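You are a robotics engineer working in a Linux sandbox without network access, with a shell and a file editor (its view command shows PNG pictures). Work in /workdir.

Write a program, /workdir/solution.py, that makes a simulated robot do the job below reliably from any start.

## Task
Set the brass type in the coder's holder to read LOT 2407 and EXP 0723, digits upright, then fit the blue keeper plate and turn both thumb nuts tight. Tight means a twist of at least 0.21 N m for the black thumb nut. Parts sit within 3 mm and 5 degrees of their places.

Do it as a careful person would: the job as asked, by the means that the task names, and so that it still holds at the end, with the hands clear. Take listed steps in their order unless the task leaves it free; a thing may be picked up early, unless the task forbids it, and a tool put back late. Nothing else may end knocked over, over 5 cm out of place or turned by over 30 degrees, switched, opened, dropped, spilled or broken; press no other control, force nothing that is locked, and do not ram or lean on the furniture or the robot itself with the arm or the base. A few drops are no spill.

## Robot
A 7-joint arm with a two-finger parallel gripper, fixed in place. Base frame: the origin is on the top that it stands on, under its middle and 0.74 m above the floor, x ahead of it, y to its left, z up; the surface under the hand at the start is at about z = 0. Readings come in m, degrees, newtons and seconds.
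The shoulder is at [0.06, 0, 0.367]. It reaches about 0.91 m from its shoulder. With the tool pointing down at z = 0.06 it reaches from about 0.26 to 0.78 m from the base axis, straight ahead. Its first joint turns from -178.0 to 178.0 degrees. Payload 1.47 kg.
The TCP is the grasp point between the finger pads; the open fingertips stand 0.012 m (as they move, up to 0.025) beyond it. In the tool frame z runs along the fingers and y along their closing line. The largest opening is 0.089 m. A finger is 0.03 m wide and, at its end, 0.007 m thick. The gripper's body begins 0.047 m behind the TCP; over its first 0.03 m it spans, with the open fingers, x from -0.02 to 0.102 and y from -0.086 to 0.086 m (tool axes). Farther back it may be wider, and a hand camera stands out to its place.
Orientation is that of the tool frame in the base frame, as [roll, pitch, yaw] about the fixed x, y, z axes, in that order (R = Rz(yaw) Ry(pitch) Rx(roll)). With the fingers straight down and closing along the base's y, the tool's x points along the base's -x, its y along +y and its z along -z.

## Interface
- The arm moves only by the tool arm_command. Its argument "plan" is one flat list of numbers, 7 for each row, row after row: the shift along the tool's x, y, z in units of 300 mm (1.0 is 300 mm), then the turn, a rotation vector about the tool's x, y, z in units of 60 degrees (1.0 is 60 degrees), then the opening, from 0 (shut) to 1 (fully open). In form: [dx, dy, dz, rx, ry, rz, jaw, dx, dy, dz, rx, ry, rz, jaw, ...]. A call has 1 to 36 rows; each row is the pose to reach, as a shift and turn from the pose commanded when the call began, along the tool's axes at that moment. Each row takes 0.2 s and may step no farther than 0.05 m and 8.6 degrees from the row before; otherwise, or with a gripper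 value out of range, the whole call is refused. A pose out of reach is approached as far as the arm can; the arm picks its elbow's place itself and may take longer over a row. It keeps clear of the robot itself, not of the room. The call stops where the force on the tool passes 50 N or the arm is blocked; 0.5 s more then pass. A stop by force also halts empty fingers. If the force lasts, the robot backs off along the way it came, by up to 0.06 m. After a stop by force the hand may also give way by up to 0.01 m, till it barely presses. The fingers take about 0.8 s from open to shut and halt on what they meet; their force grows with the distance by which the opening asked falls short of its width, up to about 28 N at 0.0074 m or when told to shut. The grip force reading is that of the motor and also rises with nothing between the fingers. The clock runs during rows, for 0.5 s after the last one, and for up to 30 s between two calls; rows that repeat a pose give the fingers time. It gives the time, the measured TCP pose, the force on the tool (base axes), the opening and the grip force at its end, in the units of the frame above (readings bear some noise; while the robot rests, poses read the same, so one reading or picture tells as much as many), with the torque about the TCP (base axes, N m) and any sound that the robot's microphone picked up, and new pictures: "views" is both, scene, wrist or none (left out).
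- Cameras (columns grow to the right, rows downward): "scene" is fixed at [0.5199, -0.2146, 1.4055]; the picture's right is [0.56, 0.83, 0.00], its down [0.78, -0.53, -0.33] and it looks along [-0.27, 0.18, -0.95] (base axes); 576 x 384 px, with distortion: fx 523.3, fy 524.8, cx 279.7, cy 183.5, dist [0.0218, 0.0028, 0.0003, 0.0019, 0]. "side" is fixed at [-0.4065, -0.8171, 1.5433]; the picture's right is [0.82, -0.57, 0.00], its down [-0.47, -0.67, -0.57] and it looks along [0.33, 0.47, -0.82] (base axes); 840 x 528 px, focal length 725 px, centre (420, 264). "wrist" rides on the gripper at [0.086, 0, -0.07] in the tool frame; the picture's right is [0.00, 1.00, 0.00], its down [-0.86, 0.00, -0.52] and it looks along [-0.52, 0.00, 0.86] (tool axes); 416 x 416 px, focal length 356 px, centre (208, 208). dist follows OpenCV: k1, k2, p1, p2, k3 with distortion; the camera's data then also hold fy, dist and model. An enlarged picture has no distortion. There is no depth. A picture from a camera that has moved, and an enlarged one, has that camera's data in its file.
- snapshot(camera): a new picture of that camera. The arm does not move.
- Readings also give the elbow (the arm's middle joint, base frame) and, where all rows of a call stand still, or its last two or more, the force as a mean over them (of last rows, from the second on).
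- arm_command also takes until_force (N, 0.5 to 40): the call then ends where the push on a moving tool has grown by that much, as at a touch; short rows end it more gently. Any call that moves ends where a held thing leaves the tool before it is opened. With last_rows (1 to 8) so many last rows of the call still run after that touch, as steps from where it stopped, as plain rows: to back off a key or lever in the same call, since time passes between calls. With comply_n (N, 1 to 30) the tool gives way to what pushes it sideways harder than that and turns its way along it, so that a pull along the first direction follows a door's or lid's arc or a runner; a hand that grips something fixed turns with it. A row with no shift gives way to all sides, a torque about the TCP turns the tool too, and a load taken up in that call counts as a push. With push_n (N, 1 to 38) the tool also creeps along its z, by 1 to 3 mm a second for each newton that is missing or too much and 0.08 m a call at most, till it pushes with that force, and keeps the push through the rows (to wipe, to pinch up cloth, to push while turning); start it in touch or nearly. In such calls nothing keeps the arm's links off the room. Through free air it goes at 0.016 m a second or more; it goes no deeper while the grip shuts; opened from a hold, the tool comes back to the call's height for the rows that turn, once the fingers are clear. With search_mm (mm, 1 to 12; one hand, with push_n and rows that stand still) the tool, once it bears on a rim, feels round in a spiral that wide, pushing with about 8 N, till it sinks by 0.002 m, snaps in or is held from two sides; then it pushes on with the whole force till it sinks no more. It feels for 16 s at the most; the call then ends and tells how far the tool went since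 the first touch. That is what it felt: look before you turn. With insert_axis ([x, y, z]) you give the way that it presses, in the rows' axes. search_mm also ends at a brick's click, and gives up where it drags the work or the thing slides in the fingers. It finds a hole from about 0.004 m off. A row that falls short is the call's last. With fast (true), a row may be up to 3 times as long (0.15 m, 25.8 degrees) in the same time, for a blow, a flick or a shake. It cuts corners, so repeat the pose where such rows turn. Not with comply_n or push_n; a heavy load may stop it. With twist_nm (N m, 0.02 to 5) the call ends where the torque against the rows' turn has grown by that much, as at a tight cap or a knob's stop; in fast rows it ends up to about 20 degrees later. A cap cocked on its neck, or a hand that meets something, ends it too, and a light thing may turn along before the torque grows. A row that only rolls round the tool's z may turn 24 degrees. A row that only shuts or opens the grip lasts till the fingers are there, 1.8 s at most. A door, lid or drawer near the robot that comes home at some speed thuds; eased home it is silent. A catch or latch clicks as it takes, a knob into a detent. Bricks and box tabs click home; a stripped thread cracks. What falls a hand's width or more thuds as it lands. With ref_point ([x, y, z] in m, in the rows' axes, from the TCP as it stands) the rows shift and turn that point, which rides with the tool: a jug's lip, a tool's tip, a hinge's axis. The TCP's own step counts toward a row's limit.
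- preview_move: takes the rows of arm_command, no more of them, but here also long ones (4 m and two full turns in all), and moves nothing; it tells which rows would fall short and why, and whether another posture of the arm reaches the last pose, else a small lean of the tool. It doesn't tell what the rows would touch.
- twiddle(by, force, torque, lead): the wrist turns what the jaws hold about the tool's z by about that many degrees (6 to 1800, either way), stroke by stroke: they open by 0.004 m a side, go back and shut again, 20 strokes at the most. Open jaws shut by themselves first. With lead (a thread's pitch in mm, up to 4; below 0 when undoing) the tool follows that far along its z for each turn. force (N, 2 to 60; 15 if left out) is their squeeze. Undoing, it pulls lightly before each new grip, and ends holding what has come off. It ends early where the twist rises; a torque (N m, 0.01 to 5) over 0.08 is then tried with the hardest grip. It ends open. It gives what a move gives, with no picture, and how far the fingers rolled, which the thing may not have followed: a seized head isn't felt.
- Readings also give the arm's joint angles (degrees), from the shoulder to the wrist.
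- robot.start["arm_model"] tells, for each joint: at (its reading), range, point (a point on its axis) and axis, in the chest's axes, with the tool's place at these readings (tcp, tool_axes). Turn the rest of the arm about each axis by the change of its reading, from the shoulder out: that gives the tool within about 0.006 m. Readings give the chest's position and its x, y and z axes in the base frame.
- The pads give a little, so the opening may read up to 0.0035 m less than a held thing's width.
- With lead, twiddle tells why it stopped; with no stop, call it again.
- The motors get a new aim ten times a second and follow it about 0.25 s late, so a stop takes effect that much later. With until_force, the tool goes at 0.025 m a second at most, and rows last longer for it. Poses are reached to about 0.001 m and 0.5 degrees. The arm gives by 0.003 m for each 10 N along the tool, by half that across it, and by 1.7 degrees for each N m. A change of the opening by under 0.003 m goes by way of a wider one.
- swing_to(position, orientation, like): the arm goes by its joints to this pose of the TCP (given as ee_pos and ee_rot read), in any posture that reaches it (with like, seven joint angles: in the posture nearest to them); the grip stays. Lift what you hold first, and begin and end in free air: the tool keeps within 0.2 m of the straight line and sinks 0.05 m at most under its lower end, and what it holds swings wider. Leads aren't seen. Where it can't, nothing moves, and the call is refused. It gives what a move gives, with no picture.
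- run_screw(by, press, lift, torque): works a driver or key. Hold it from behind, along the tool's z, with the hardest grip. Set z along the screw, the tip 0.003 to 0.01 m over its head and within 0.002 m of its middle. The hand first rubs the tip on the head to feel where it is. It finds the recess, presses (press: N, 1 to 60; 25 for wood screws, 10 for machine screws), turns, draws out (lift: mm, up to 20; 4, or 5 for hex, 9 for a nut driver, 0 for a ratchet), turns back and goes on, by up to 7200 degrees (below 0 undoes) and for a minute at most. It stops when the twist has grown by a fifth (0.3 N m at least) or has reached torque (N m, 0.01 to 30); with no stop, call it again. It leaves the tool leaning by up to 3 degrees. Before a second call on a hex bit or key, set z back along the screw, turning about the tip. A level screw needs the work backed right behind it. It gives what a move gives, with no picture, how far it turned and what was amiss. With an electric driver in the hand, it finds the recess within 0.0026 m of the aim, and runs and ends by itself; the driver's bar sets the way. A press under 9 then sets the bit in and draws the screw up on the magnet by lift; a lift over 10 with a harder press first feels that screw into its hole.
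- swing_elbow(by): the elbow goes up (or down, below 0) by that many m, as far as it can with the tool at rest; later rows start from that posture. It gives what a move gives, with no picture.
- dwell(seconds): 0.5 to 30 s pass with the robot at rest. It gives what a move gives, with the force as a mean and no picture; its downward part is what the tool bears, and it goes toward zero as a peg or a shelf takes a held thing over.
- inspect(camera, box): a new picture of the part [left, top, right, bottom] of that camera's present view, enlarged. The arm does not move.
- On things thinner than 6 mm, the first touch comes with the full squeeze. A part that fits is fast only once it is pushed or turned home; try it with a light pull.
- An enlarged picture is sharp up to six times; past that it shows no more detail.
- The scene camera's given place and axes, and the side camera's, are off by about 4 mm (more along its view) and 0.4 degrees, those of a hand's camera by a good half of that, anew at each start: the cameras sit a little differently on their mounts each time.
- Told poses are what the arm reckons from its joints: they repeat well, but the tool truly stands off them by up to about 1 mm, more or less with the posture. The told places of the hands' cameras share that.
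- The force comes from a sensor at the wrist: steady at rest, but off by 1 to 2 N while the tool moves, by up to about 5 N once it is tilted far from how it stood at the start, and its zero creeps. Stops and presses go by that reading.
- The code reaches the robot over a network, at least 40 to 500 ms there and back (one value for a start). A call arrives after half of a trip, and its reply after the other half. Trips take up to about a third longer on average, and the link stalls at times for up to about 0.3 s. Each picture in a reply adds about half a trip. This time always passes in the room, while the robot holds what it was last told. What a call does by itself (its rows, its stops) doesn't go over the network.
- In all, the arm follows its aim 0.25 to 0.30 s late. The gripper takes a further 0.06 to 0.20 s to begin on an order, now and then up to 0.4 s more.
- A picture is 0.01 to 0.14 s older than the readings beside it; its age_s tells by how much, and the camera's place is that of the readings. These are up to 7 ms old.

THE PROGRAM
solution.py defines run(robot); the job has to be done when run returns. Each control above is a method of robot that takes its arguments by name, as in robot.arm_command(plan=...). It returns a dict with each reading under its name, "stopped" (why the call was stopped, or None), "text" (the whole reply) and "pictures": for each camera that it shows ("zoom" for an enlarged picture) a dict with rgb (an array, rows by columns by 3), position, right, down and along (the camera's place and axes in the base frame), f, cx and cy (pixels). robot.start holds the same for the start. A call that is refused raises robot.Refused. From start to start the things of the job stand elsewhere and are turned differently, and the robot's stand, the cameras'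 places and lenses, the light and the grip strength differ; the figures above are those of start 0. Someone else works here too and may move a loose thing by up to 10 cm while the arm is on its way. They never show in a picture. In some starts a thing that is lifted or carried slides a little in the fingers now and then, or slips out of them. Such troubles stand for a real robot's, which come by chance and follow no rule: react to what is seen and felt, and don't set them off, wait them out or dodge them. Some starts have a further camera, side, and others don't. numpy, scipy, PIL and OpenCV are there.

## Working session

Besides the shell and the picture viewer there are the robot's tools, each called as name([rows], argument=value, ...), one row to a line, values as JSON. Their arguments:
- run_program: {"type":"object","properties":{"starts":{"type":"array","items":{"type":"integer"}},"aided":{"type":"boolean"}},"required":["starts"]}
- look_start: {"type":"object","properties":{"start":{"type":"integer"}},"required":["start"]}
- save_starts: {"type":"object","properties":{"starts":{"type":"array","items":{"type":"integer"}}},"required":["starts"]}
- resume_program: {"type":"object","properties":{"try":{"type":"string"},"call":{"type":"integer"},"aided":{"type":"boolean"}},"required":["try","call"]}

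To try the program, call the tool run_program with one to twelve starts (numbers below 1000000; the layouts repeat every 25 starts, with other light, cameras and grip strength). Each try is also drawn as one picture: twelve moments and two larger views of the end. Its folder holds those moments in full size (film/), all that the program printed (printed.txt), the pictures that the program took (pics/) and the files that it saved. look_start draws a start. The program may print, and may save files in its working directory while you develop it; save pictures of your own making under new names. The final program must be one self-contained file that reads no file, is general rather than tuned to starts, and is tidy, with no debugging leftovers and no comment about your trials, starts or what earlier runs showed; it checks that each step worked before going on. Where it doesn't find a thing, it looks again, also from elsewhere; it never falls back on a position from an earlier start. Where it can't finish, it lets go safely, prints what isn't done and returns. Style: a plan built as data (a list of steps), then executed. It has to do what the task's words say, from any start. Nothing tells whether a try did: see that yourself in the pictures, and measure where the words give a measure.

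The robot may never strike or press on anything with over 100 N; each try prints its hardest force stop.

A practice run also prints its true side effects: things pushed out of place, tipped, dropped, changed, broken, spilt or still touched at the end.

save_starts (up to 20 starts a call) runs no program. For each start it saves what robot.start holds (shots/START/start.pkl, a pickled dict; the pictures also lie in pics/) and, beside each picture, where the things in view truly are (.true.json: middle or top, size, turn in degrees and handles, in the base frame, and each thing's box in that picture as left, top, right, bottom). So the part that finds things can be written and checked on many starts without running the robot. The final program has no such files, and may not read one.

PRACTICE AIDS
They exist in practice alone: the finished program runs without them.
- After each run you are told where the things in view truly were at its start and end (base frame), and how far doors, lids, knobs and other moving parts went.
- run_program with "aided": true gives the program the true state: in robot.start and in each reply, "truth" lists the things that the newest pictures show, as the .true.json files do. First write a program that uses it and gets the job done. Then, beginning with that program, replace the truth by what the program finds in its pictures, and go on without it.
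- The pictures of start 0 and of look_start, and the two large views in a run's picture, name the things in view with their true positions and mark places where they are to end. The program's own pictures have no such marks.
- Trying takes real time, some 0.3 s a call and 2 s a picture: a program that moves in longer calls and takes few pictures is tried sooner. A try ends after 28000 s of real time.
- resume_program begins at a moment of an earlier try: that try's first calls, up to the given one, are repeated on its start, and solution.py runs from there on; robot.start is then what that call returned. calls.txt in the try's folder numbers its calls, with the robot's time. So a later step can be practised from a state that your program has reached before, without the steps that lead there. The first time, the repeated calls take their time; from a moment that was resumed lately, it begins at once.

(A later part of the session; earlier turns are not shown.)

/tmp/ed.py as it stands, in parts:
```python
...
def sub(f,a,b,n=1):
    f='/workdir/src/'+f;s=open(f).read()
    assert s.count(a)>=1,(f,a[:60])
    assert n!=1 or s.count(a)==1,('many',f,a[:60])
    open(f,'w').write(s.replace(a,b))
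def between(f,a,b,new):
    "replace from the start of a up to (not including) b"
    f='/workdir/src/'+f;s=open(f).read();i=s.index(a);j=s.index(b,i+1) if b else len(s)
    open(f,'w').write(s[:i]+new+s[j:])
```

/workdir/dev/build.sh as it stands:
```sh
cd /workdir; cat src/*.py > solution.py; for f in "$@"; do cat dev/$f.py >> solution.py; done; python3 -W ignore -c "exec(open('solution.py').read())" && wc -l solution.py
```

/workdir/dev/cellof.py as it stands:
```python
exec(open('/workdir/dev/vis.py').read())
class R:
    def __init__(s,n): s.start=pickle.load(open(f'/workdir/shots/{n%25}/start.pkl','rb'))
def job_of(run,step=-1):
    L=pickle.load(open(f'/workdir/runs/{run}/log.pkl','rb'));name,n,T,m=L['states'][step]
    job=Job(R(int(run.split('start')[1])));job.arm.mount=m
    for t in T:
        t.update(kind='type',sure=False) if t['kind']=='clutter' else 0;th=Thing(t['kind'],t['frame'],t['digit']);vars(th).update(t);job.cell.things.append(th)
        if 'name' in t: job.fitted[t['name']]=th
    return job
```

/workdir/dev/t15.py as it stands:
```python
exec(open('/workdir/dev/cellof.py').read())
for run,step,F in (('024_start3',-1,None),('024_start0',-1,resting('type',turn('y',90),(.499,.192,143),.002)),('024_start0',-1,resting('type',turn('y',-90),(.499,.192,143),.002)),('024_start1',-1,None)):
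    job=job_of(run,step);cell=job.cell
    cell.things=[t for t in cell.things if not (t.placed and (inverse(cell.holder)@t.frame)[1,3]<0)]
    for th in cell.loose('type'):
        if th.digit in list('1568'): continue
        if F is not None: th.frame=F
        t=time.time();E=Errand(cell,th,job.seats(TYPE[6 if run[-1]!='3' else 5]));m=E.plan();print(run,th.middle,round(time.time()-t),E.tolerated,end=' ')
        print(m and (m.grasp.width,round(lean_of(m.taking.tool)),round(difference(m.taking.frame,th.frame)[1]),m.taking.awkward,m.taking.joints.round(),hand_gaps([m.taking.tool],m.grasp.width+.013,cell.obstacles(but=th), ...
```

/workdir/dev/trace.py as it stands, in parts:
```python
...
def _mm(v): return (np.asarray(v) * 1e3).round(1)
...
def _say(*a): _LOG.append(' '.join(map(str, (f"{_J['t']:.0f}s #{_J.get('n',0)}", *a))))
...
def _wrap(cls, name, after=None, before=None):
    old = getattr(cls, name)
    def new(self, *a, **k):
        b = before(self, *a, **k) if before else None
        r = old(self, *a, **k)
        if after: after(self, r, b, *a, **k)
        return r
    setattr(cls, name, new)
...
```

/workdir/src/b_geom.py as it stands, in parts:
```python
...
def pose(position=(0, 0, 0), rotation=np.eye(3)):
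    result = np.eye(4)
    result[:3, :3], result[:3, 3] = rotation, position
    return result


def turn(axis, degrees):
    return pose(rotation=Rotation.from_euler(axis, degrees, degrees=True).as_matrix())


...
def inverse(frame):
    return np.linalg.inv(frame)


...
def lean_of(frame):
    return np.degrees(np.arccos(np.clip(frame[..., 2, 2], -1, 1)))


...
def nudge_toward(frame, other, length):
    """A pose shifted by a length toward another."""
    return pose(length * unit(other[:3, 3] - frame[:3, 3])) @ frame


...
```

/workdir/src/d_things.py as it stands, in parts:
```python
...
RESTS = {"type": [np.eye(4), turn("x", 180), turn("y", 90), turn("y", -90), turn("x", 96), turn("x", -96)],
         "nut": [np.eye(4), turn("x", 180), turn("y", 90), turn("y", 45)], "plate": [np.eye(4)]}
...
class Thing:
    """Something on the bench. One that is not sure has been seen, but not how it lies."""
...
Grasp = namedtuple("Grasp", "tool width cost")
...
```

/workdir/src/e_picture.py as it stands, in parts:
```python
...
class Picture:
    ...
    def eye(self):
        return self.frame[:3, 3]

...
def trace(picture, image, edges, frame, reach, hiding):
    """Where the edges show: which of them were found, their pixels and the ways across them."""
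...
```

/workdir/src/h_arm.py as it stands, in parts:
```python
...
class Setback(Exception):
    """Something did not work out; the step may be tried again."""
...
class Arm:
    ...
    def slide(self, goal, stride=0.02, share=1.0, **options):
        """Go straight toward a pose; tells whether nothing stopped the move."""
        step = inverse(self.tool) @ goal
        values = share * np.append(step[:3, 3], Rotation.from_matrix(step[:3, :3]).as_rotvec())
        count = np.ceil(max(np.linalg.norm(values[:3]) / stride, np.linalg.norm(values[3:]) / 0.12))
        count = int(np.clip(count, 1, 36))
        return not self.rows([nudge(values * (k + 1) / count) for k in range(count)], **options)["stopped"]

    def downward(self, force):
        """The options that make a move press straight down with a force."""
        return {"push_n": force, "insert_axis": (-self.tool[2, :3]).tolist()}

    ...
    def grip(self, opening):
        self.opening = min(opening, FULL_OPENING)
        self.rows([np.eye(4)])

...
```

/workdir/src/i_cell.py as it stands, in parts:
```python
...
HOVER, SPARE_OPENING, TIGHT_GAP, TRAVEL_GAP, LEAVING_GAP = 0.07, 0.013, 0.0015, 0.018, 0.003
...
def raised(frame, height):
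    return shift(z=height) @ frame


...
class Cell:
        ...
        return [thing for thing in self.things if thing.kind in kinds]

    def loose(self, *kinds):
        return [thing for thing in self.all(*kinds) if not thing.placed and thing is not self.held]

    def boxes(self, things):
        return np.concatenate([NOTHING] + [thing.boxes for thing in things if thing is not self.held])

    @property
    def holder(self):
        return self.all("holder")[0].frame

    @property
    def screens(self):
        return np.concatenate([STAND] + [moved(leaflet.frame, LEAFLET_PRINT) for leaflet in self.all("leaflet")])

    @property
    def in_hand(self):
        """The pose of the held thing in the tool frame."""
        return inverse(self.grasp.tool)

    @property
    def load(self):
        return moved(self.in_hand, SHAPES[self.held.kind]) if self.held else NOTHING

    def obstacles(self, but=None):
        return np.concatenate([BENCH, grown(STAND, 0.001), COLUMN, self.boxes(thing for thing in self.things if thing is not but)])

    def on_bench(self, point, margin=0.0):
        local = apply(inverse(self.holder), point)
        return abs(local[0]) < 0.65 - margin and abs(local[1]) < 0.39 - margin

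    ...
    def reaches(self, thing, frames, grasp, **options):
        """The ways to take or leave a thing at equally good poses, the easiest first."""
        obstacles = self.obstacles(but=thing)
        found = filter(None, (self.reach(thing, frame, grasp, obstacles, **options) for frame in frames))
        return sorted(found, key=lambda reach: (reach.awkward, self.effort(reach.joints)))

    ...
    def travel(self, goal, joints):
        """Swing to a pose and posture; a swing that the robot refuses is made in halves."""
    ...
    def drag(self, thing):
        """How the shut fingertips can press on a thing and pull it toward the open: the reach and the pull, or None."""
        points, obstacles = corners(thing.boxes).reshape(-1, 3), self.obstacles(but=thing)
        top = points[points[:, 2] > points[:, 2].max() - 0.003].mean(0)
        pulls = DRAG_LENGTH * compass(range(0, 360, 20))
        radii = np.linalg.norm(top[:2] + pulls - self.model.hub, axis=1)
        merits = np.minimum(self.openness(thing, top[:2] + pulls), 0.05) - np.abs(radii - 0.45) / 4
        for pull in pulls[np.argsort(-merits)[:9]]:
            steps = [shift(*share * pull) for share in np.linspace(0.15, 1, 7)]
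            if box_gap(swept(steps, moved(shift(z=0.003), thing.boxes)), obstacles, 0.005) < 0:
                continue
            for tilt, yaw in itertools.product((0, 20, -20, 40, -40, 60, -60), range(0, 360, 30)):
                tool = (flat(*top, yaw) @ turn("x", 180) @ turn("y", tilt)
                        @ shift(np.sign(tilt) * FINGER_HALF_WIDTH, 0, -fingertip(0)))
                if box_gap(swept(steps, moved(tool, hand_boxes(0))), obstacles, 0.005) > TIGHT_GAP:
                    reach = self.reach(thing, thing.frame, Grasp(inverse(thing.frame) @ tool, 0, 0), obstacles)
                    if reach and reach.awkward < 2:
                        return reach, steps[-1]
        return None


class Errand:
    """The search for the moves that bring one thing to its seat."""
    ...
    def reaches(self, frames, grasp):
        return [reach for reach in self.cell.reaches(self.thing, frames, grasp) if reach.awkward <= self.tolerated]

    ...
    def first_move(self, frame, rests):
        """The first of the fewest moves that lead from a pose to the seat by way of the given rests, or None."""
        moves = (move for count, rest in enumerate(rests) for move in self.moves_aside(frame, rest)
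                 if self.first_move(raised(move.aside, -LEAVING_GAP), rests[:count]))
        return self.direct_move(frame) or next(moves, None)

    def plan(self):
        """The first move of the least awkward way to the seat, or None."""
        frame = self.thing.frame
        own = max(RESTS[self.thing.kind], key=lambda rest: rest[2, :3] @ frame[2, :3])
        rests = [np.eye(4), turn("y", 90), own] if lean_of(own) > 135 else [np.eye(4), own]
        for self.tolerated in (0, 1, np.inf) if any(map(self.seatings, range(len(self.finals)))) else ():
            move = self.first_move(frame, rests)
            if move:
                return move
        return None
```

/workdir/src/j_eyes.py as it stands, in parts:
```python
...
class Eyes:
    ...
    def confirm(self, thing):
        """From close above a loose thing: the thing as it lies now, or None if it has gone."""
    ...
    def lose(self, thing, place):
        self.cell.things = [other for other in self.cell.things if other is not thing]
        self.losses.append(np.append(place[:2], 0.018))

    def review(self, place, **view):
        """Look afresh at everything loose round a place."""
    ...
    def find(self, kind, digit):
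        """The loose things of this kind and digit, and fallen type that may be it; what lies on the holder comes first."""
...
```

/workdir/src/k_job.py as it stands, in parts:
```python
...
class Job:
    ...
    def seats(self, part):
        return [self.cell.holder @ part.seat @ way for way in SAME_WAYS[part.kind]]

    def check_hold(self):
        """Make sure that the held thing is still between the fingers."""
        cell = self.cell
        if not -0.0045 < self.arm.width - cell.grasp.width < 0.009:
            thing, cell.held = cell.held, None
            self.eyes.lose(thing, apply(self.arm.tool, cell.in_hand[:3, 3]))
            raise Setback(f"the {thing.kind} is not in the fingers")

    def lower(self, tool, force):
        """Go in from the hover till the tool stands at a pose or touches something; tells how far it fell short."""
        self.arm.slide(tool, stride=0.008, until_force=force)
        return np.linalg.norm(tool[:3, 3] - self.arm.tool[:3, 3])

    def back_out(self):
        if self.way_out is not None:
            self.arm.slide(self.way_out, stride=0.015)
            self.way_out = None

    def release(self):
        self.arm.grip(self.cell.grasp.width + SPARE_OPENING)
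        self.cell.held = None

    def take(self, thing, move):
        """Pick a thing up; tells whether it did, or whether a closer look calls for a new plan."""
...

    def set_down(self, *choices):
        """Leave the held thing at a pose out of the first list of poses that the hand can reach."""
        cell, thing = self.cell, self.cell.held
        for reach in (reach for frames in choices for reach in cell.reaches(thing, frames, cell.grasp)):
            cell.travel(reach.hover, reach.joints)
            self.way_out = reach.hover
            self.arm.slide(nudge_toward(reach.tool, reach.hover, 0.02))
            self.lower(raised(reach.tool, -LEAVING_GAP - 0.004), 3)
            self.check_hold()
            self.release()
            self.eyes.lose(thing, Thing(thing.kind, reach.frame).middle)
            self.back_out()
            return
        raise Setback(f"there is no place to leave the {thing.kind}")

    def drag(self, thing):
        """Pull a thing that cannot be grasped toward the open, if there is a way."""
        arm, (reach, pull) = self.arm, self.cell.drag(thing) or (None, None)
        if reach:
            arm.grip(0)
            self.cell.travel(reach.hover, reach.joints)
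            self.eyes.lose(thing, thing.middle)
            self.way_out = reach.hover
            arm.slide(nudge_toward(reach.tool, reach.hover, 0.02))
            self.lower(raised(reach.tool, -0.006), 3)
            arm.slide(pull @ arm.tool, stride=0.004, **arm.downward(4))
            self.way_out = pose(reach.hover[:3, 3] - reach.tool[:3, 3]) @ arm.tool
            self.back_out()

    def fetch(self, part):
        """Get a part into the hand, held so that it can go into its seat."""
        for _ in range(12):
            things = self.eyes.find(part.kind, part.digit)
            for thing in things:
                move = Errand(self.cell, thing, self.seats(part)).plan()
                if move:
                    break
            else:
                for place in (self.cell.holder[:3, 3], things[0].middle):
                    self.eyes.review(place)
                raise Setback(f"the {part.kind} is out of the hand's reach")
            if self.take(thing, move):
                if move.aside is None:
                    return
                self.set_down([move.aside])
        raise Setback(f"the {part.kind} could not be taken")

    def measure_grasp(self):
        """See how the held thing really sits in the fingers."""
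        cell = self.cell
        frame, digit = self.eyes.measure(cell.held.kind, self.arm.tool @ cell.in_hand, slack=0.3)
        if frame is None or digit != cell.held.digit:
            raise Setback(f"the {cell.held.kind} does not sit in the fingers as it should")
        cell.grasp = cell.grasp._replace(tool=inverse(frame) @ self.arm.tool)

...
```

```bash
cd /workdir; python3 - <<'E'
exec(open('dev/ed.py').read())
between('k_job.py','    def lower(self','    def back_out','''    def lower(self, tool, force):
        """Go in from the hover till the tool stands at a pose or touches something; tells how far it fell short."""
        self.arm.slide(tool, stride=0.006, until_force=force)
        return np.linalg.norm(tool[:3, 3] - self.arm.tool[:3, 3])

    def touch_down(self, reach):
        """Go in from the hover, and slowly on down till something is touched."""
        self.way_out = reach.hover
        self.arm.slide(nudge_toward(reach.tool, reach.hover, 0.02))
        if self.lower(raised(reach.tool, 0.002), 3) < 0.002:
            self.arm.slide(raised(reach.tool, -LEAVING_GAP - 0.004), stride=0.0012, until_force=3)

''')
between('k_job.py','    def set_down(self','    def measure_grasp','''    def set_down(self, *choices):
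        """Leave the held thing at a pose out of the first list of poses that the hand can reach."""
        cell, thing = self.cell, self.cell.held
        for reach in (reach for frames in choices for reach in cell.reaches(thing, frames, cell.grasp)):
            cell.travel(reach.hover, reach.joints)
            self.touch_down(reach)
            self.check_hold()
            self.release()
            self.eyes.lose(thing, Thing(thing.kind, reach.frame).middle)
            self.back_out()
            return
        raise Setback(f"there is no place to leave the {thing.kind}")

    def drag(self, thing):
        """Pull a thing that cannot be grasped toward the open."""
        arm, place, (reach, pull) = self.arm, thing.middle, self.cell.drag(thing)
        if not reach:
            self.eyes.review(place)
            raise Setback(f"the {thing.kind} is out of the hand's reach")
        self.cell.travel(reach.hover, reach.joints)
        found = self.eyes.confirm(thing)
        if found and np.linalg.norm(found.middle - place) < 0.005:
            self.eyes.lose(found, place)
            arm.grip(0)
            self.touch_down(reach)
            arm.slide(pull @ arm.tool, stride=0.004, **arm.downward(4))
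            self.way_out = pose(reach.hover[:3, 3] - reach.tool[:3, 3]) @ arm.tool
            self.back_out()

    def fetch(self, part):
        """Get a part into the hand, held so that it can go into its seat."""
        for _ in range(12):
            errands = [Errand(self.cell, thing, self.seats(part)) for thing in self.eyes.find(part.kind, part.digit)]
            errands = [errand for errand in errands if errand.seat_is_free]
            if not errands:
                self.eyes.review(self.cell.holder[:3, 3])
                raise Setback(f"something is in the way of {part.name}")
            errand = next((errand for errand in errands if errand.move), errands[0])
            if not errand.move:
                self.drag(errand.thing)
            elif self.take(errand.thing, errand.move):
                if errand.move.aside is None:
                    return
                self.set_down([errand.move.aside])
        raise Setback(f"the {part.kind} could not be taken")

''')
sub('k_job.py',"Errand(self.cell, thing, self.seats(part)).plan()","Errand(self.cell, thing, self.seats(part)).move")
between('i_cell.py','    def plan(self):',None,'''    @property
    def seat_is_free(self):
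        return any(map(self.seatings, range(len(self.finals))))

    @cached_property
    def move(self):
        """The first move of the least awkward way to the seat, or None."""
        frame = self.thing.frame
        own = max(RESTS[self.thing.kind], key=lambda rest: rest[2, :3] @ frame[2, :3])
        rests = [np.eye(4), turn("y", 90), own] if lean_of(own) > 135 else [np.eye(4), own]
        for self.tolerated in (0, 1, np.inf) if self.seat_is_free else ():
            move = self.first_move(frame, rests)
            if move:
                return move
        return None
''')
sub('i_cell.py','''toward the open: the reach and the pull, or None."""''','''toward the open: the reach and the pull, if any."""''')
sub('i_cell.py','''        top = points[points[:, 2] > points[:, 2].max() - 0.003].mean(0)
''','''        top = points[points[:, 2] > points[:, 2].max() - 0.003].mean(0)
''')
sub('i_cell.py','''                    reach = self.reach(thing, thing.frame, Grasp(inverse(thing.frame) @ tool, 0, 0), obstacles)
                    if reach and reach.awkward < 2:
                        return reach, steps[-1]
        return None
''','''                    touch = Grasp(inverse(thing.frame) @ raised(tool, LEAVING_GAP), 0, 0)
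                    reach = self.reach(thing, thing.frame, touch, obstacles)
                    if reach and reach.awkward < 2:
                        return reach, steps[-1]
        return None, None
''')
E
cat dev/trace.py; cat dev/t3.py; cat dev/t16.py; cat dev/drop.py; grep -n "\.plan()" dev/*.py
```

```text
# ---- TRACE (dev only)
import time as _time, traceback as _tb, pickle as _pk
np.set_printoptions(precision=1, suppress=True, linewidth=200)
_J = {'t': 0, 'pics': [], 'job': None, 'truth': {}}
def _mm(v): return (np.asarray(v) * 1e3).round(1)
def _f(F): return 'None' if F is None else f"{_mm(F[:3,3])} y{yaw_of(F):.1f} l{lean_of(F):.1f}"
def _rel(A, B):
    D = inverse(A) @ B
    return f"{_mm(D[:3,3])} r{Rotation.from_matrix(D[:3,:3]).as_rotvec(degrees=True).round(1)}"
_LOG = []
def _say(*a): _LOG.append(' '.join(map(str, (f"{_J['t']:.0f}s #{_J.get('n',0)}", *a))))
_print = print
def print(*a, **k): _say('>>', *a); _print(*a, **k)
def _wrap(cls, name, after=None, before=None):
    old = getattr(cls, name)
    def new(self, *a, **k):
        b = before(self, *a, **k) if before else None
        r = old(self, *a, **k)
        if after: after(self, r, b, *a, **k)
        return r
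    setattr(cls, name, new)
def _note(s, r, b, *a):
    _J['t'] = r.get('time_s', 0); _J['last'] = r
_wrap(Arm, 'note', _note)
def _call(s, r, b, control, **k):
    extra = [l for l in r['text'].split('\n') if l.split(':')[0] in ('sound', 'sounds', 'heard') or 'short' in l]
    if control == 'twiddle' or 'search_mm' in k or (r['stopped'] and 'as much as was asked' not in r['stopped'] and 'torque grew' not in r['stopped']) or extra:
        _say('CALL', control, 'search' * ('search_mm' in k), (r['stopped'] or '')[:60], [e[-95:] for e in extra], 'F', r['ft_force'], r['torque'], 'w', r['gripper_width'], r.get('fingers rolled'), _f(s.tool), s.joints.round().astype(int))
    if control == 'swing_to':
        d = np.abs(s.joints - k['like']).max()
        if d > 8: _say('swing off by', round(d), np.round(k['like']), s.joints.round())
_wrap(Arm, 'call', lambda *a, **k: _call(*a, **k))
_ocall = Arm.call
def _call2(s, control, **k):
    _J['n'] = _J.get('n', 0) + 1
    try: return _ocall(s, control, **k)
    except Setback as e:
        _say('RAISED', str(e)[:150], control, s.joints.round(), _f(s.tool), np.round(k.get('like', 0)), _mm(k.get('position', 0))); raise
Arm.call = _call2
def _shoot(s, r, b, *a):
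    _J['n'] = _J.get('n', 0) + 1
    _J['pics'].append(dict(rgb=r.rgb.astype(np.uint8), f=r.focal, cx=r.middle[0], cy=r.middle[1], tool=r.tool, mount=r.mount, screens=r.screens, n=_J['n'], width=s.width))
_wrap(Arm, 'shoot', _shoot)
_wrap(Eyes, 'calibrate', lambda s, r, b: _say('calibrated', _f(s.cell.holder), 'mount', _rel(b, s.arm.mount)), lambda s: s.arm.mount)
_wrap(Eyes, 'survey', lambda s, r, b: _say('things', '; '.join(f"{t.kind[0]}{t.digit or ''} {(t.middle[:2]*1e3).round().astype(int)}" + (' lying' if lean_of(t.frame) > 20 else '') + '?' * (not t.sure) for t in s.cell.things), 'pics', len(_J['pics'])))
_wrap(Eyes, 'confirm', lambda s, r, b, t: _say('confirm', t.kind, t.digit, (f'{r.digit} {_rel(b, r.frame)}' if r else 'GONE')), lambda s, t: t.frame)
_wrap(Eyes, 'measure', lambda s, r, b, kind, F, **k: _say('  measure', kind, r[1], _rel(F, r[0]) if r[0] is not None else 'FAILED', 'pic', len(_J['pics']) - 1))
_wrap(Eyes, 'measure_holder', lambda s, r, b: _say('  holder', _rel(b, s.cell.holder)), lambda s: s.cell.holder)
_wrap(Eyes, 'review', lambda s, r, b, p, **k: _say('review', _mm(p), [(t.kind[0] + '?' * (not t.sure), t.digit, round(lean_of(t.frame))) for t in s.cell.loose('type', 'nut', 'plate') if np.linalg.norm(t.middle - p) < .15]))
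_wrap(Job, 'take', lambda s, r, b, t, m: _say('took', t.kind, t.digit, r, (round(lean_of(m.grasp.tool)), 'aside' * (m.aside is not None), 'awk', m.taking.awkward), 'w', s.arm.width, 'q5', round(s.arm.joints[4])))
_wrap(Job, 'press_in', lambda s, r, b, seat, *a: _say('  pressed', _rel(seat, s.arm.tool @ s.cell.in_hand), 'F', _J['last']['ft_force'], _J['last']['torque'], 'q5', round(s.arm.joints[4])))
_wrap(Eyes, 'study', lambda s, r, b, t: _say('study', t.kind, _mm(t.middle), [(u.kind[0] + '?' * (not u.sure), u.digit, _mm(u.middle), u.frame[2, :3].round(2).tolist()) for u in s.cell.loose('type', 'nut') if np.linalg.norm(u.middle - t.middle) < .03], 'pic', len(_J['pics']) - 1))
_wrap(Job, 'wrench', lambda s, r, b, z: _say('  wrench', round(r, 2), 'zero', z, _J['last']['torque'], _J['last']['grip_force']))
_wrap(Job, 'stroke', lambda s, r, b, *a, **k: _say('  stroke', r, _J['last']['torque'], _J['last']['ft_force'], _mm(s.arm.tool[:3, 3]), s.arm.joints.round()))
_wrap(Errand, 'plan', lambda s, r, b: _time.process_time() - b > 5 and _say('slow plan', round(_time.process_time() - b), s.tolerated), lambda s: _time.process_time())
_oi = Job.__init__
def _init(s, robot): _oi(s, robot); _J['job'] = s
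Job.__init__ = _init
_oc = carry_out
def carry_out(job, step):
    _say('==', step.name)
    _J.setdefault('states', []).append((step.name, _J.get('n', 0), copy.deepcopy(job.cell.things), job.arm.mount))
    for nm, t in job.fitted.items(): t.name = nm
    _J['states'][-1] = (step.name, _J.get('n', 0), copy.deepcopy(job.cell.things), job.arm.mount)
    return _oc(job, step)
_run = run
def run(robot):
    t0 = _time.time()
    try: _run(robot)
    except Exception: print(_tb.format_exc()[-1500:])
    print('end; real', round(_time.time() - t0), 'cpu', round(_time.process_time()), 'pics', len(_J['pics']))
    open('trace.txt', 'w').write('\n'.join(_LOG) + '\n')
    _pk.dump(dict(pics=_J['pics'], states=[(a, n, [vars(t) for t in T], m) for a, n, T, m in _J.get('states', [])]), open('log.pkl', 'wb'))
import time;t0=time.time()
exec(open('/workdir/dev/vis.py').read())
names='zero one two three four five six seven eight'.split()
class R:pass
def cell_of(n):
    r=R();r.start=pickle.load(open(f'/workdir/shots/{n}/start.pkl','rb'));c=Cell(Arm(r));T=truths(n)
    Ps=[]
    for cam,p in r.start['pictures'].items():
        Ps.append(Picture(p,pose(p['position'],np.array([p['right'],p['down'],p['along']]).T),np.eye(4),STAND))
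    for t in T:
        k={'brass':'type','black':'nut','leaflet':'leaflet'}.get(t['name'].split()[0]) or t['name'].split()[-1]
        F=flat(*t['centre'][:2],max(0,t['foot_top_z'][0]),t['yaw'])
        if k=='leaflet':F=F@shift(0,-.0965)
        if k=='type' and t['tilt']>50:F=resting('type',turn('x',96),(*t['centre'][:2],t['yaw']),0)
        c.things.append(Thing(k,F,str(names.index(t['name'].split()[-1])) if k=='type' else None))
    s,H,_=locate(Ps,HOLDER_PATTERN)
    if not c.all('leaflet'): c.things.append(Thing('leaflet',locate(Ps,LEAFLET_PATTERN)[1]))
    L=c.all('leaflet')[0].frame
    H=flat(*H[:2,3],0,yaw_of(H)+180*(abs(wrap(yaw_of(H)-yaw_of(L)))>90))
    D=inverse(H)@L
    if not(.15<D[1,3]<.22 and abs(yaw_of(D))<9): H=flat(*apply(L,(0,-.185,0)),round(yaw_of(L)/45)*45);s=0
    c.things+=[Thing('holder',H),Thing('wall',H)];return c,s
def tl(g): return round(np.degrees(np.arcsin(g.tool[2,0])))
if __name__=='__main__':
  for n in map(int,sys.argv[1:]):
    c,s=cell_of(n);o=[];t0=time.time();H=c.holder
    steps=[('type',d,[H@P]) for d,P in zip('24070723',POCKETS)]+[('plate',None,[H@shift(z=.03)@w for w in SAME_WAYS['plate']])]+[('nut',None,[H@shift(x,0,.036)@w for w in SAME_WAYS['nut']]) for x in(-.072,.072)]
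    for k,d,goals in steps[:8]:
        for th in c.loose('type'):
            m=th.digit==d and Errand(c,th,goals).plan()
            if m and m.aside is not None: o.append(f'out{d}:{tl(m.grasp)}'+'!'*m.taking.awkward);th.frame=raised(m.aside,-.003)
    c.arm.joints=np.array([0,-10,0,105,0,85,0.]);c.arm.width=.028
    for k,d,goals in steps:
        th=[t for t in c.loose(k) if t.digit==d]
        if not th:o.append('?');continue
        th=min(th,key=lambda t:apart(t.frame,H));w=''
        try:
            for i in range(3):
                m=Errand(c,th,goals).plan()
                if not m: raise Setback('no move')
                g,r=m.grasp,m.taking;w+=f'{tl(g)}'+'!'*r.awkward+'F'*int(abs(r.joints[4])>70);w+='+'*(len(c.route(r.joints))-1);c.arm.joints=r.joints;c.arm.tool=r.hover
                c.held=th;c.grasp=g;r=c.reaches(th,goals if m.aside is None else [m.aside],g,seating=m.aside is None)[0];w+='^'*r.awkward+'f'*int(abs(r.joints[4])>70);w+='*'*(len(c.route(r.joints))-1);c.arm.joints=r.joints;c.arm.tool=r.hover;c.held=None;th.frame=raised(r.frame,-.003*(m.aside is not None))
                if m.aside is None:break
                w+='>'
            else:w+='LOOP'
        except Setback as e: w+=f' FAIL {e} {th.frame[:2,3]}';c.held=None;th.frame=goals[0]
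        th.placed=True;o.append(w)
    print(n,round(s,2),H[:2,3],' | '.join(o),round(time.time()-t0,1),flush=True)
"random fallen poses: offline planner check. args: layouts"
import sys;A=list(map(int,sys.argv[1:]));__name__='x'
exec(open('/workdir/dev/t3.py').read())
for n in A:
    c,s=cell_of(n);H=c.holder;rng=np.random.default_rng(n);o=[]
    cases=[('type',r) for r in (2,3,4,1)]+[('nut',1),('nut',2)]
    for k,ri in cases:
        L=[t for t in c.loose(k) if k=='nut' or t.digit in '24073'];th=L[rng.integers(len(L))];old=th.frame
        for _ in range(200):
            xy=old[:2,3]+rng.normal(0,.035,2);F=resting(k,RESTS[k][ri],(*xy,rng.uniform(0,360)),c.level_at(xy))
            if box_gap(moved(raised(F,.0005),SHAPES[k]),c.obstacles(but=th))>0:break
        th.frame=F;goals=[H@POCKETS[rng.integers(8)]] if k=='type' else [H@shift(.072,0,.036)@w for w in SAME_WAYS['nut']]
        c.arm.joints=np.array([0,-10,0,105,0,85,0.]);c.arm.width=.028;w=f'{k[0]}{ri}:';t0=time.time()
        try:
            for i in range(5):
                m=Errand(c,th,goals).plan()
                if not m: raise Setback('no move')
                g,r=m.grasp,m.taking;w+=f'{round(180-lean_of(r.tool))}'+'!'*r.awkward+'F'*int(abs(r.joints[4])>70);c.route(r.joints);c.arm.joints=r.joints;c.arm.tool=r.hover
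                c.held=th;c.grasp=g;r=c.reaches(th,goals if m.aside is None else [m.aside],g,seating=m.aside is None)[0];w+='^'*r.awkward+'f'*int(abs(r.joints[4])>70);c.route(r.joints);c.arm.joints=r.joints;c.arm.tool=r.hover;c.held=None;th.frame=raised(r.frame,-.003)
                if m.aside is None:break
                w+='>'
            else:w+='LOOP'
        except Setback as e: w+=f' FAIL {e} {th.frame[:3,3].round(3)} gap {box_gap(moved(F,SHAPES[k]),c.obstacles(but=th)[1:]):.3f}';c.held=None
        th.frame=old;o.append(w+f' {time.time()-t0:.0f}s')
    print(n,' | '.join(o),flush=True)


# ---- DROP HOOK (dev only)
_otake = Job.take
_D = {'n': {}, 'rng': None}
_MOST = {'type': 3, 'plate': 1, 'nut': 2}
def _take(s, thing, move):
    r = _otake(s, thing, move)
    if _D['rng'] is None: _D['rng'] = np.random.default_rng(int(abs(s.cell.holder[0, 3]) * 1e7))
    rng = _D['rng']; k = thing.kind
    if r and move.aside is None and _D['n'].get(k, 0) < _MOST[k] and rng.random() < {'type': .4, 'plate': .7, 'nut': .7}[k]:
        _D['n'][k] = _D['n'].get(k, 0) + 1
        a = s.arm; home = a.tool
        tilt = {'type': rng.uniform(5, 22), 'plate': rng.uniform(0, 5), 'nut': rng.uniform(10, 35)}[k]
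        a.slide(raised(a.tool, .01) @ turn('y', tilt) @ turn('x', rng.uniform(-8, 8) * (k != 'plate')))
        a.grip(move.grasp.width + .008); a.grip(0); _say('DROPPED', k, thing.digit, _mm(a.tool[:3, 3]))
        s.check_hold()
    return r
Job.take = _take
dev/t15.py:8:        t=time.time();E=Errand(cell,th,job.seats(TYPE[6 if run[-1]!='3' else 5]));m=E.plan();print(run,th.middle,round(time.time()-t),E.tolerated,end=' ')
dev/t16.py:16:                m=Errand(c,th,goals).plan()
dev/t3.py:30:            m=th.digit==d and Errand(c,th,goals).plan()
dev/t3.py:39:                m=Errand(c,th,goals).plan()
```

```bash
cd /workdir; sed -i 's/\.plan()/.move/' dev/t15.py dev/t16.py dev/t3.py; python3 - <<'E'
s=open('/workdir/dev/trace.py').read()
i=s.index("_wrap(Errand, 'plan'");j=s.index('\n',i)
s=s[:i]+"_wrap(Job, 'drag', lambda s, r, b, t: _say('DRAGGED', t.kind, _mm(b), _mm(s.arm.tool[:3, 3])), lambda s, t: t.middle)"+s[j:]
open('/workdir/dev/trace.py','w').write(s)
E
sh dev/build.sh trace; (python3 -W ignore dev/t3.py 0 1 2 3 4 5 6 7 8 9 10 11 12 > /tmp/a.txt 2>&1 &); python3 -W ignore dev/t3.py 13 14 15 16 17 18 19 20 21 22 23 24 > /tmp/b.txt 2>&1; sleep 20; cat /tmp/a.txt /tmp/b.txt
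```

```text
2007 solution.py
0 0.62 [ 0.2749 -0.045 ] 0 | 0 | 0+* | 0+* | 10+f* | 10+f* | 10++f* | 10+* | 10 | 0^f* | 0+ 19.0
1 0.84 [ 0.5795 -0.1964] 0* | 0 | 0 | 0 | 20+* | 0+ | 0+* | 10F+* | 30+** | -10+>0 | 0+ 16.1
2 0.8 [ 0.3453 -0.272 ] out7:-20 | 0* | 0+* | 0+* | 0 | 0+* | 0 | 20+* | 0+ | 0+* | 0 | -10>0 13.4
3 0.83 [ 0.2725 -0.1375] out2:-20 | out0:-20 | out7:-30 | 0 | 0+* | 0+* | 0 | -10++** | 0+f** | 0+++** | 0+* | 0+** | 0f** | 0+ 25.5
4 0.82 [ 0.276  -0.0513] 0+ | 0 | 0* | 0+* | 10F+f* | 10++f* | 10+f* | 10++* | 10 | 0^f* | 0+ 18.1
5 0.8 [ 0.251  -0.2755] out0:-10 | 0* | 0+ | 0* | 0 | 0+* | 0 | 0+* | 0+* | 0 | -10>0 | -10F+**>0* 16.7
6 0.72 [0.2786 0.2486] 0 | 0+* | 0+* | 0 | 10+* | 0+ | 0+* | 0 | 0+* | 0 | 10F+*>0 10.1
7 0.86 [0.4385 0.0511] out7:30 | 0+* | 0+* | 0+* | 0 | 0++* | 0+* | 30+*>0* | 0+* | 0+** | 0 | 10F++*>0 18.3
8 0.81 [ 0.27   -0.1562] out0:10 | 0 | 0+* | 0 | 0+ | 10F+++f*** | 0++* | 0+* | 0 | 0+* | 0f** | 0+ 13.4
9 0.79 [0.4418 0.0538] out4:40 | 0* | 0 | 0 | 0+* | 0+ | 0 | 10+* | 0 | 0* | 0F+* | -20F++**>0 14.0
10 0.86 [0.3764 0.0201] out2:0 | 0 | 0+* | 0+* | 0 | 0 | 0+** | 10+* | 0 | 0+* | 0 | 0 10.4
13 0.79 [0.271  0.1465] 0 | 0 | 0+* | 0 | 0+* | 0+* | 10+* | 10+* | 0* | 0 | -10F++*>0f* 13.5
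14 0.84 [0.3351 0.0435] 0 | 0 | 0 | 0 | 0+* | 0+* | 0++* | 0+ | 0+* | 0 | 0 4.9
15 0.85 [0.4978 0.2165] 0 | 0+* | 0 | 0 | 0+++*** | 0 | 0 | 0* | -20+**>0 | 0+* | 0+ 7.1
16 0.84 [ 0.5136 -0.2027] out0:-80 | out0:-40 | 0 | 0* | 0F++** | 0 | 0++* | 0++* | 0 | 10 | 20+* | 0 | 0 10.9
17 0.88 [0.273  0.2485] out7:-10 | 0+* | 0 | 0+ | 0+* | 0+* | 0+* | 0+* | 0 | 0+* | 0 | 0>0 13.9
18 0.88 [ 0.225  -0.1956] 30+++* | -10++>0* | 0+* | 0* | 10+++** | 0* | 0+* | 0+* | 0 | 0^f* | 0+ 14.0
19 0.61 [ 0.2765 -0.0976] 0+ | 0+* | 10F++** | 0 | 20+* | 10 | 10+* | 0* | 0+* | 0^f* | 0+ 16.1
20 0.8 [0.4343 0.0548] out7:-30 | 0 | 0+ | 0* | 0 | 0+* | 0+* | 0+* | 0+* | 0+* | -10F+*>0 | 0+ 12.7
21 0.85 [0.3687 0.0522] out2:-10 | 0* | 0+* | 0 | 0+* | 0+* | 0+* | 10++f* | 0+* | 20F++**>0* | -10>0 | 0 17.2
22 0 [0.2784 0.2131] out3:-10 | 0+* | 0+ | 0+* | 0* | 30++* | 0+* | 0+*>0 | 0* | 0+* | 0 | 0 15.3
23 0.81 [ 0.5079 -0.1203] out2:0 | out4:-10 | 0 | 0+* | 0 | 0+* | 0 | 0+ | 10++* | 0+* | 20+** | 0 | 0+ 14.7
24 0.85 [0.2685 0.143 ] 0+ | 0+* | 0 | 0 | 0+ | 10+* | 10+* | 10 | 0+* | 0 | 10F++**>0f* 16.0
```

```bash
cd /workdir; cat /tmp/a.txt | tail -2; (timeout 560 python3 -W ignore dev/t16.py 0 1 2 3 4 5 > /tmp/a.txt 2>&1 &); timeout 560 python3 -W ignore dev/t16.py 13 14 15 16 17 18 > /tmp/b.txt 2>&1; sleep 10; cat /tmp/a.txt /tmp/b.txt
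```

```text
9 0.79 [0.4418 0.0538] out4:40 | 0* | 0 | 0 | 0+* | 0+ | 0 | 10+* | 0 | 0* | 0F+* | -20F++**>0 14.0
10 0.86 [0.3764 0.0201] out2:0 | 0 | 0+* | 0+* | 0 | 0 | 0+** | 10+* | 0 | 0+* | 0 | 0 10.4
0 t2:50>20Ff 6s | t3:50>20 5s | t4:6>26>10f 12s | t1:0>30F>50F>20 18s | n1:40>40F>0 8s | n2:40>0 3s
1 t2:20>0 3s | t3:20f>0 1s | t4:4>36>0 3s | t1:20>50>0 2s | n1:40>50>0 6s | n2:40>0 3s
2 t2:10>20>0 4s | t3:0>30>0 3s | t4:36>0 0s | t1:50F>40>0 2s | n1:40>40>0 6s | n2:53>0 3s
3 t2:30>0 1s | t3:50>0 1s | t4:44F>36>10 7s | t1:0>50>50>0 6s | n1:40>40F>0 6s | n2:40>0 3s
4 t2:0>50F>10 8s | t3:0>50>10f 9s | t4:56>10 3s | t1:0>50>30>10 11s | n1:40>40F>0 7s | n2:40>0 4s
11 0.86 [ 0.2775 -0.0439] out2:-20 | 0+ | 0 | 0 | 0 | 10++f* | 10+f* | 10+f* | 10+f* | 0++f** | 0+f* | 0+ 36.4
12 0.8 [ 0.5146 -0.1255] 0+* | 0* | 0+ | 0 | 0 | 0+* | 0+* | 0+* | 0+* | 0* | 0+*>0 12.5
13 t2:50>0 2s | t3:50>0 1s | t4:56F>0 1s | t1:0>30>20>0 10s | n1:30>53F>0f 14s | n2:10>40F>0f 13s
14 t2:50F>0 3s | t3:0>30>0 3s | t4:4>36>0 4s | t1:0>40Ff>40f>0 8s | n1:40>40>0 6s | n2:40>0 3s
15 t2:10F>50>0 4s | t3:0>50>0 4s | t4:56F>0 2s | t1:50>40F>0 2s | n1:40F>40>0 6s | n2:40>0 3s
16 t2:50>0 1s | t3:10F>50F>0 5s | t4:14>26F>0 5s | t1:50>50F>0 2s | n1:40>40>0 6s | n2:40>0 3s
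17 t2:50>0 0s | t3:0>50F>0 5s | t4:4>36F>0 3s | t1:0>50>50F>0 5s | n1:40F>30F>0 7s | n2:20F>0 3s
18 t2:50>0 1s | t3:0>30f>0 4s | t4:36>0 1s | t1:50>40>0 2s | n1:40>40F>0 5s | n2:50F>0 3s
```

```bash
cd /workdir; cat src/g_small.py
```

```text
# ------------------------------------------------------------------ reading and measuring

FONT = """
    ........... ........... ........... ........... ........... ........... ........... ........... ........... ...........
    ...-+++-... .....+#+... ...++#++... ..-+##+-... ...-#####.. .+######+.. ...-+++-... .+#######+. ...-+++-... ...-++++...
    ..######+.. ...-+###... ..######+.. .-######+.. ...-#####.. .+#######.. ..+#####+.. .########+. .-######+.. ..+######..
    .+#######.. ..+#####... .-#######-. .+#######.. ...+#####.. .+#######.. .-#######-. .+#######+. .+#######.. .-#######+.
    .###+-###-. ..+#####... .+##+.###+. .###+-###-. ...##+###.. .+##-...... .+##+.+##-. .....-###-. .###+-###-. .-###-+##+.
    .###-.###+. ..+-+###... .###+.+###. .###-.###-. ..-##-###.. .+##-...... .###-.+##-. .....+###.. .###-.###-. .+###.-###.
    .###-.###+. ....+##+... .###+.+###. ......###-. ..+##-###.. .+##+###-.. .###-...... .....###+.. .###-.###-. .+##+.-###.
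    .###-.###+. ....+##+... .+++-.###+. ....+####.. ..##+-###.. .+#######.. .###----... ....-###-.. .+#######.. .+###.-###.
    .###-.###+. ....+##+... .....-###-. ....+###-.. ..##+-###.. .+##+-###-. .#######+.. ....+##+... ..######-.. .+###-+###.
    .###-.###+. ....+##+... .....+###.. ....+####.. .-##--###.. .+++-.###-. .########-. ....###-... .+#######.. .-########.
    .###-.###+. ....+##+... ....+###-.. .....-###-. .+##.-###.. ......###+. .###+-###+. ...+###.... .###-.###-. ..+#######.
    .###-.###+. ....+##+... ...-###-... .---..###-. .##+.-###.. .---..###+. .###-.###+. ...###+.... .###-.###-. ...----###.
    .###-.###+. ....+##+... ...###+.... .###..###+. -###-+###-. .###-.###+. .###-.+##+. ...###-.... .###-.+##-. ......-###.
    .###-.###+. ....+##+... ..+###..... .###..###-. -#########. .###-.###+. .###-.###+. ..-###-.... .###-.###-. .-##+.-###.
    .###+-###-. ....+##+... .-###-..... .###--###-. -#########. .###+-###-. .+##+-###-. ..+###..... .###+-###-. .-##+.+##+.
    .+#######-. ....+##+... .+#######+. .+#######.. .....-###.. .########.. .+#######-. ..####..... .+#######.. .-#######-.
    ..######+.. ....+##+... .########+. .-######-.. .....-###.. .-######+.. ..######+.. ..###+..... ..######-.. ..+#####+..
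    ...-+++-... ....+##+... .+#######+. ..-+##+-... .....-###.. ..-+##+-... ...++++-... ..###+..... ...++++-... ...-+++-...
    ........... ........... ........... ........... ........... ........... ........... ........... ........... ...........
"""
GLYPHS = np.array([".-+#".index(c) for c in "".join(FONT.split())], float).reshape(19, 10, 11).swapaxes(0, 1)
GLYPH_POINTS = 0.0005 * np.array([(column - 5, 11.1 - row, 0) for row in range(19) for column in range(11)])
LABEL_SIDE, BAR_OFFSET = 0.01208, 0.0049
LABEL_EDGES = np.vstack([rectangle(0, 0, 0, LABEL_SIDE, LABEL_SIDE, -1, 10),
                         rectangle(0, -BAR_OFFSET, 0, 0.0087, 0.0012, 1, 4)[1::2]])
FOOT_EDGES = rectangle(0, 0, 0.0002, 0.0136, 0.0196, 1, 12)
POCKET_EDGES = np.vstack([rectangle(*pocket[:2, 3], BLOCK_TOP, 0.0152, 0.0212, 1, 4) for pocket in POCKETS])
PLATE_EDGES = np.vstack([rectangle(0, 0, PLATE_THICKNESS, 0.176, 0.08, -1, 20)]
                        + [rectangle(0, y, PLATE_THICKNESS, 0.07, 0.0155, 1) for y in (-ROW_OFFSET, ROW_OFFSET)]
                        + [circle(x, 0, PLATE_THICKNESS, 0.00475, 1, 10) for x in (-STUD_OFFSET, STUD_OFFSET)])
NUT_HOLE_EDGES = circle(0, 0, NUT_HEIGHT, 0.00435, 1, 32)
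NUT_RIM_EDGES = circle(0, 0, NUT_HEIGHT, 0.01375, 1, 64)


def digit_match(picture, label):
    """The digit that a label at this pose shows, and how well it matches; the paper beside it tells the shading."""
    grids = np.array([GLYPH_POINTS * size + (x, y, 0) for size in (0.95, 1.0)
                      for x, y in itertools.product((-0.0002, 0, 0.0002), repeat=2)])
    margins = [grids * (0, 1, 0) + (x, 0, 0) for x in (-0.004, 0.004)]
    grey, left, right = (sample(picture.grey, picture.project(apply(label, points))) for points in [grids] + margins)
    ink = -grey / (1 + left + (right - left) * (0.5 + grids[..., 0] / 0.008))
    if np.isnan(ink).any():
        return None, -1.0
    matches = np.array([likeness(ink, glyph.ravel())[0].max() for glyph in GLYPHS])
    return str(matches.argmax()), matches.max()


def read_labels(picture, point, normals, leeway):
    """Type whose top label shows, near a plane through the point: (digit, pose) for each.

    The red bar under a digit gives the label's place and its way up.
    """
    found = []
    for patch in blobs(picture.red > 0.09):
        red = picture.red[tuple(patch.astype(int).T[::-1])]
        bar, guesses = patch[red > red.max() / 2], []
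        for normal in normals if len(bar) >= 10 else ():
            spread = picture.on_plane(bar, point, normal)
            middle = spread.mean(0)
            sizes, axes = np.linalg.svd(spread - middle, full_matrices=False)[1:]
            if 0.006 < sizes[0] * np.sqrt(12 / len(bar)) < 0.012 and sizes[1] < 0.45 * sizes[0]:
                guesses += [pose(middle, np.column_stack([along, np.cross(normal, along), normal])) @ shift(y=BAR_OFFSET)
                            for along in (axes[0], -axes[0])]
        for guess in sorted(guesses, key=lambda label: -digit_match(picture, label)[1])[:2]:
            label, share = fit_edges([picture], "pale", LABEL_EDGES, guess, leeway, (0.0008, 0.0005, 0.0003))
            digit, match = digit_match(picture, label)
            if share > 0.75 and match > 0.83:
                found.append((digit, label @ shift(z=-TYPE_HEIGHT)))
                break
    return found


def turned_away(picture, edges, frame):
    """Which edges have the wall below them turned away from the camera."""
    outward = edges[:, 3:] @ frame[:3, :3].T
    return (unit(apply(frame, edges[:, :3]) - picture.eye) * outward).sum(1)


def fit_type(picture, frame, leeway, hiding):
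    """The label and the near edge of the foot together tell how a piece of type leans."""
    edges = np.vstack([LABEL_EDGES + (0, 0, TYPE_HEIGHT, 0, 0, 0), FOOT_EDGES[turned_away(picture, FOOT_EDGES, frame) < -0.15]])
    return fit_edges([picture], "pale", edges, frame, leeway, (0.0012, 0.0006, 0.0003), hiding)[0]


def fit_plate(picture, frame, leeway, reaches, hiding=NOTHING):
    """The plate's blue outline runs along its lower edge wherever a wall shows."""
    edges = PLATE_EDGES.copy()
    edges[turned_away(picture, edges, frame) > 0, 2] = 0
    hiding = np.concatenate([hiding, moved(frame, grown(SHAPES["plate"][1:], 0.001))])
    return fit_edges([picture], "blue", edges, frame, leeway, reaches, hiding)


def fit_nut(picture, frame, leeway):
    """The pose of a nut that has its black face up, from the hole and the far side of the rim."""
    def rings(frames, radii):
        points = np.vstack([circle(0, 0, NUT_HEIGHT, radius, 1, 12)[:, :3] for radius in radii])
        return sample(blurred(picture.grey, 2), picture.project(np.array([apply(frame, points) for frame in frames])))

    tries = [frame @ shift(x, y) for x, y in itertools.product(np.arange(-0.012, 0.0125, 0.001), repeat=2)]
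    frame = tries[likeness(rings(tries, (0.002, 0.0033, 0.0056, 0.008)), np.repeat([0.0, 1.0], 24))[0].argmax()]
    frame, _ = fit_edges([picture], "grey", NUT_HOLE_EDGES, frame, leeway, (0.0015, 0.0006))
    edges = np.vstack([NUT_HOLE_EDGES, NUT_RIM_EDGES[turned_away(picture, NUT_RIM_EDGES, frame) > 0.55]])
    frame, share = fit_edges([picture], "grey", edges, frame, leeway, (0.001, 0.0005, 0.0003))
    inner, outer = np.median(rings([frame], (0.0065, 0.0115)).reshape(2, -1), axis=1)
    return frame, share if 0.75 * outer < inner < 1.3 * outer else 0.0


def filled(picture, image, width):
    """The image with its low patches filled in, up to a width on the bench."""
    pixels = int(width * picture.scale(picture.on_plane(picture.size / 2, 0 * UP))) | 1
    return cv2.morphologyEx(image, cv2.MORPH_CLOSE, np.ones((pixels, pixels), np.uint8))


def brass_mask(picture):
    """Pixels that are warmer than their surroundings."""
    blue = blurred(picture.blue, 0.8)
    return (blue < filled(picture, blue, 0.03) - 0.1) & picture.clear


def black_mask(picture):
    """Pixels that are much darker than their surroundings and have no colour."""
    grey = blurred(picture.grey, 0.8)
    ground = filled(picture, -filled(picture, -grey, 0.018), 0.05)
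    return (grey < 0.6 * ground) & ~blue_mask(picture) & ~brass_mask(picture) & picture.clear


def spots(picture, kind):
    """Places in a picture where there may be a piece of type or a nut."""
    if kind == "type":
        mask = brass_mask(picture)
        warm = blurred(picture.blue, 0.6) < np.percentile(picture.blue[picture.clear], 20) - 0.05
        mask = ndimage.binary_propagation(mask & warm, mask=mask)
    else:
        mask = ndimage.binary_opening(black_mask(picture), np.ones((3, 3)))
    least, most = (0.00003, 0.003) if kind == "type" else (0.00025, 0.002)
    places = [(picture.on_plane(blob.mean(0), 0.018 * UP), len(blob)) for blob in blobs(mask)]
    return [place for place, area in places if least < area / picture.scale(place) ** 2 < most]


def resting(kind, rest, place, level):
    """The pose of a thing that rests on a level, with its middle at a place (x, y, yaw)."""
    points = corners(moved(rest, SHAPES[kind])).reshape(-1, 3)
    middle = (points.min(0) + points.max(0)) / 2
    return flat(*place[:2], level - points[:, 2].min(), place[2]) @ shift(*-middle[:2]) @ rest


class Outline:
    """What some pictures show of the brass of a piece of type, or the black of a nut, round a place."""

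    PARTS = {"type": (SHAPES["type"], [box((-0.006, 0.006), (-0.006, 0.006), (0.035, TYPE_HEIGHT + 0.0002)),
                                       box((-0.006, 0.006), (-0.0072, -0.006), (0.021, 0.033))]),
             "nut": (SHAPES["nut"][:4], SHAPES["nut"][4:])}
    STEPS = np.diag([0.002, 0.002, 0.002, 0.14, 0.14, 0.14])
    LEVEL_STEPS = STEPS[[0, 1, 5]]

    def __init__(self, pictures, kind, near):
        self.kind, self.views = kind, []
        grid = np.stack(np.meshgrid(*[np.linspace(-1, 1, 56)] * 2), -1).reshape(-1, 2)
        for picture in pictures:
            centre, radius = picture.project(near), 0.036 * picture.scale(near)
            mask = np.zeros(picture.grey.shape, np.float32)
            for blob in blobs((brass_mask if kind == "type" else black_mask)(picture)):
                where = tuple(blob.astype(int).T[::-1])
                warm = kind != "type" or np.percentile(picture.blue[where], 5) < -0.12
                if warm and np.linalg.norm(blob - centre, axis=1).min() < radius / 2:
                    mask[where] = picture.red[where] < 0.2
            pixels = centre + radius * grid
            seen = sample(np.where(picture.clear, blurred(mask, radius / 56), np.float32("nan")), pixels[None])[0]
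            known = np.isfinite(seen)
            self.views.append((picture, pixels[known], picture.rays(pixels[known]), seen[known]))
        self.seen = np.concatenate([seen for *_, seen in self.views])

    def drawn(self, frame):
        """What the pictures would show of the thing at a pose."""
        body, bright = (moved(frame, part) for part in self.PARTS[self.kind])
        return np.concatenate([ray_depths(picture.eye, rays, body) < ray_depths(picture.eye, rays, bright)
                               for picture, _, rays, _ in self.views])

    def overlap(self, frame):
        drawn = self.drawn(frame)
        return self.seen[drawn].sum() / max(np.maximum(self.seen, drawn).sum(), 1)

    def refine(self, frame, steps):
        """The pose near the given one that fits best, and its overlap."""
        best = self.overlap(frame)
        for size in (1, 1, 1, 0.5, 0.5, 0.25, 0.25):
            for step in np.vstack([steps, -steps]):
                middle = pose(Thing(self.kind, frame).middle)
                other = middle @ nudge(size * step) @ inverse(middle) @ frame
                best, frame = max((best, frame), (self.overlap(other), other), key=lambda pair: pair[0])
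        return frame, best

    def fit(self, level):
        """Of all the ways that the thing may rest on a level, the one that fits best, and its overlap."""
        if self.seen.sum() < 20:
            return None, 0.0
        ground = np.vstack([picture.on_plane(pixels, (level + 0.01) * UP) for picture, pixels, *_ in self.views])
        centre = np.average(ground, axis=0, weights=self.seen)
        frames = [resting(self.kind, rest, (*centre[:2], yaw), level) for rest in RESTS[self.kind] for yaw in range(0, 360, 20)]
        frames = [pose(centre - np.average(ground, axis=0, weights=self.drawn(frame) + 1e-6)) @ frame for frame in frames]
        frames.sort(key=self.overlap, reverse=True)
        return max((self.refine(frame, self.LEVEL_STEPS) for frame in frames[:8]), key=lambda result: result[1])
```

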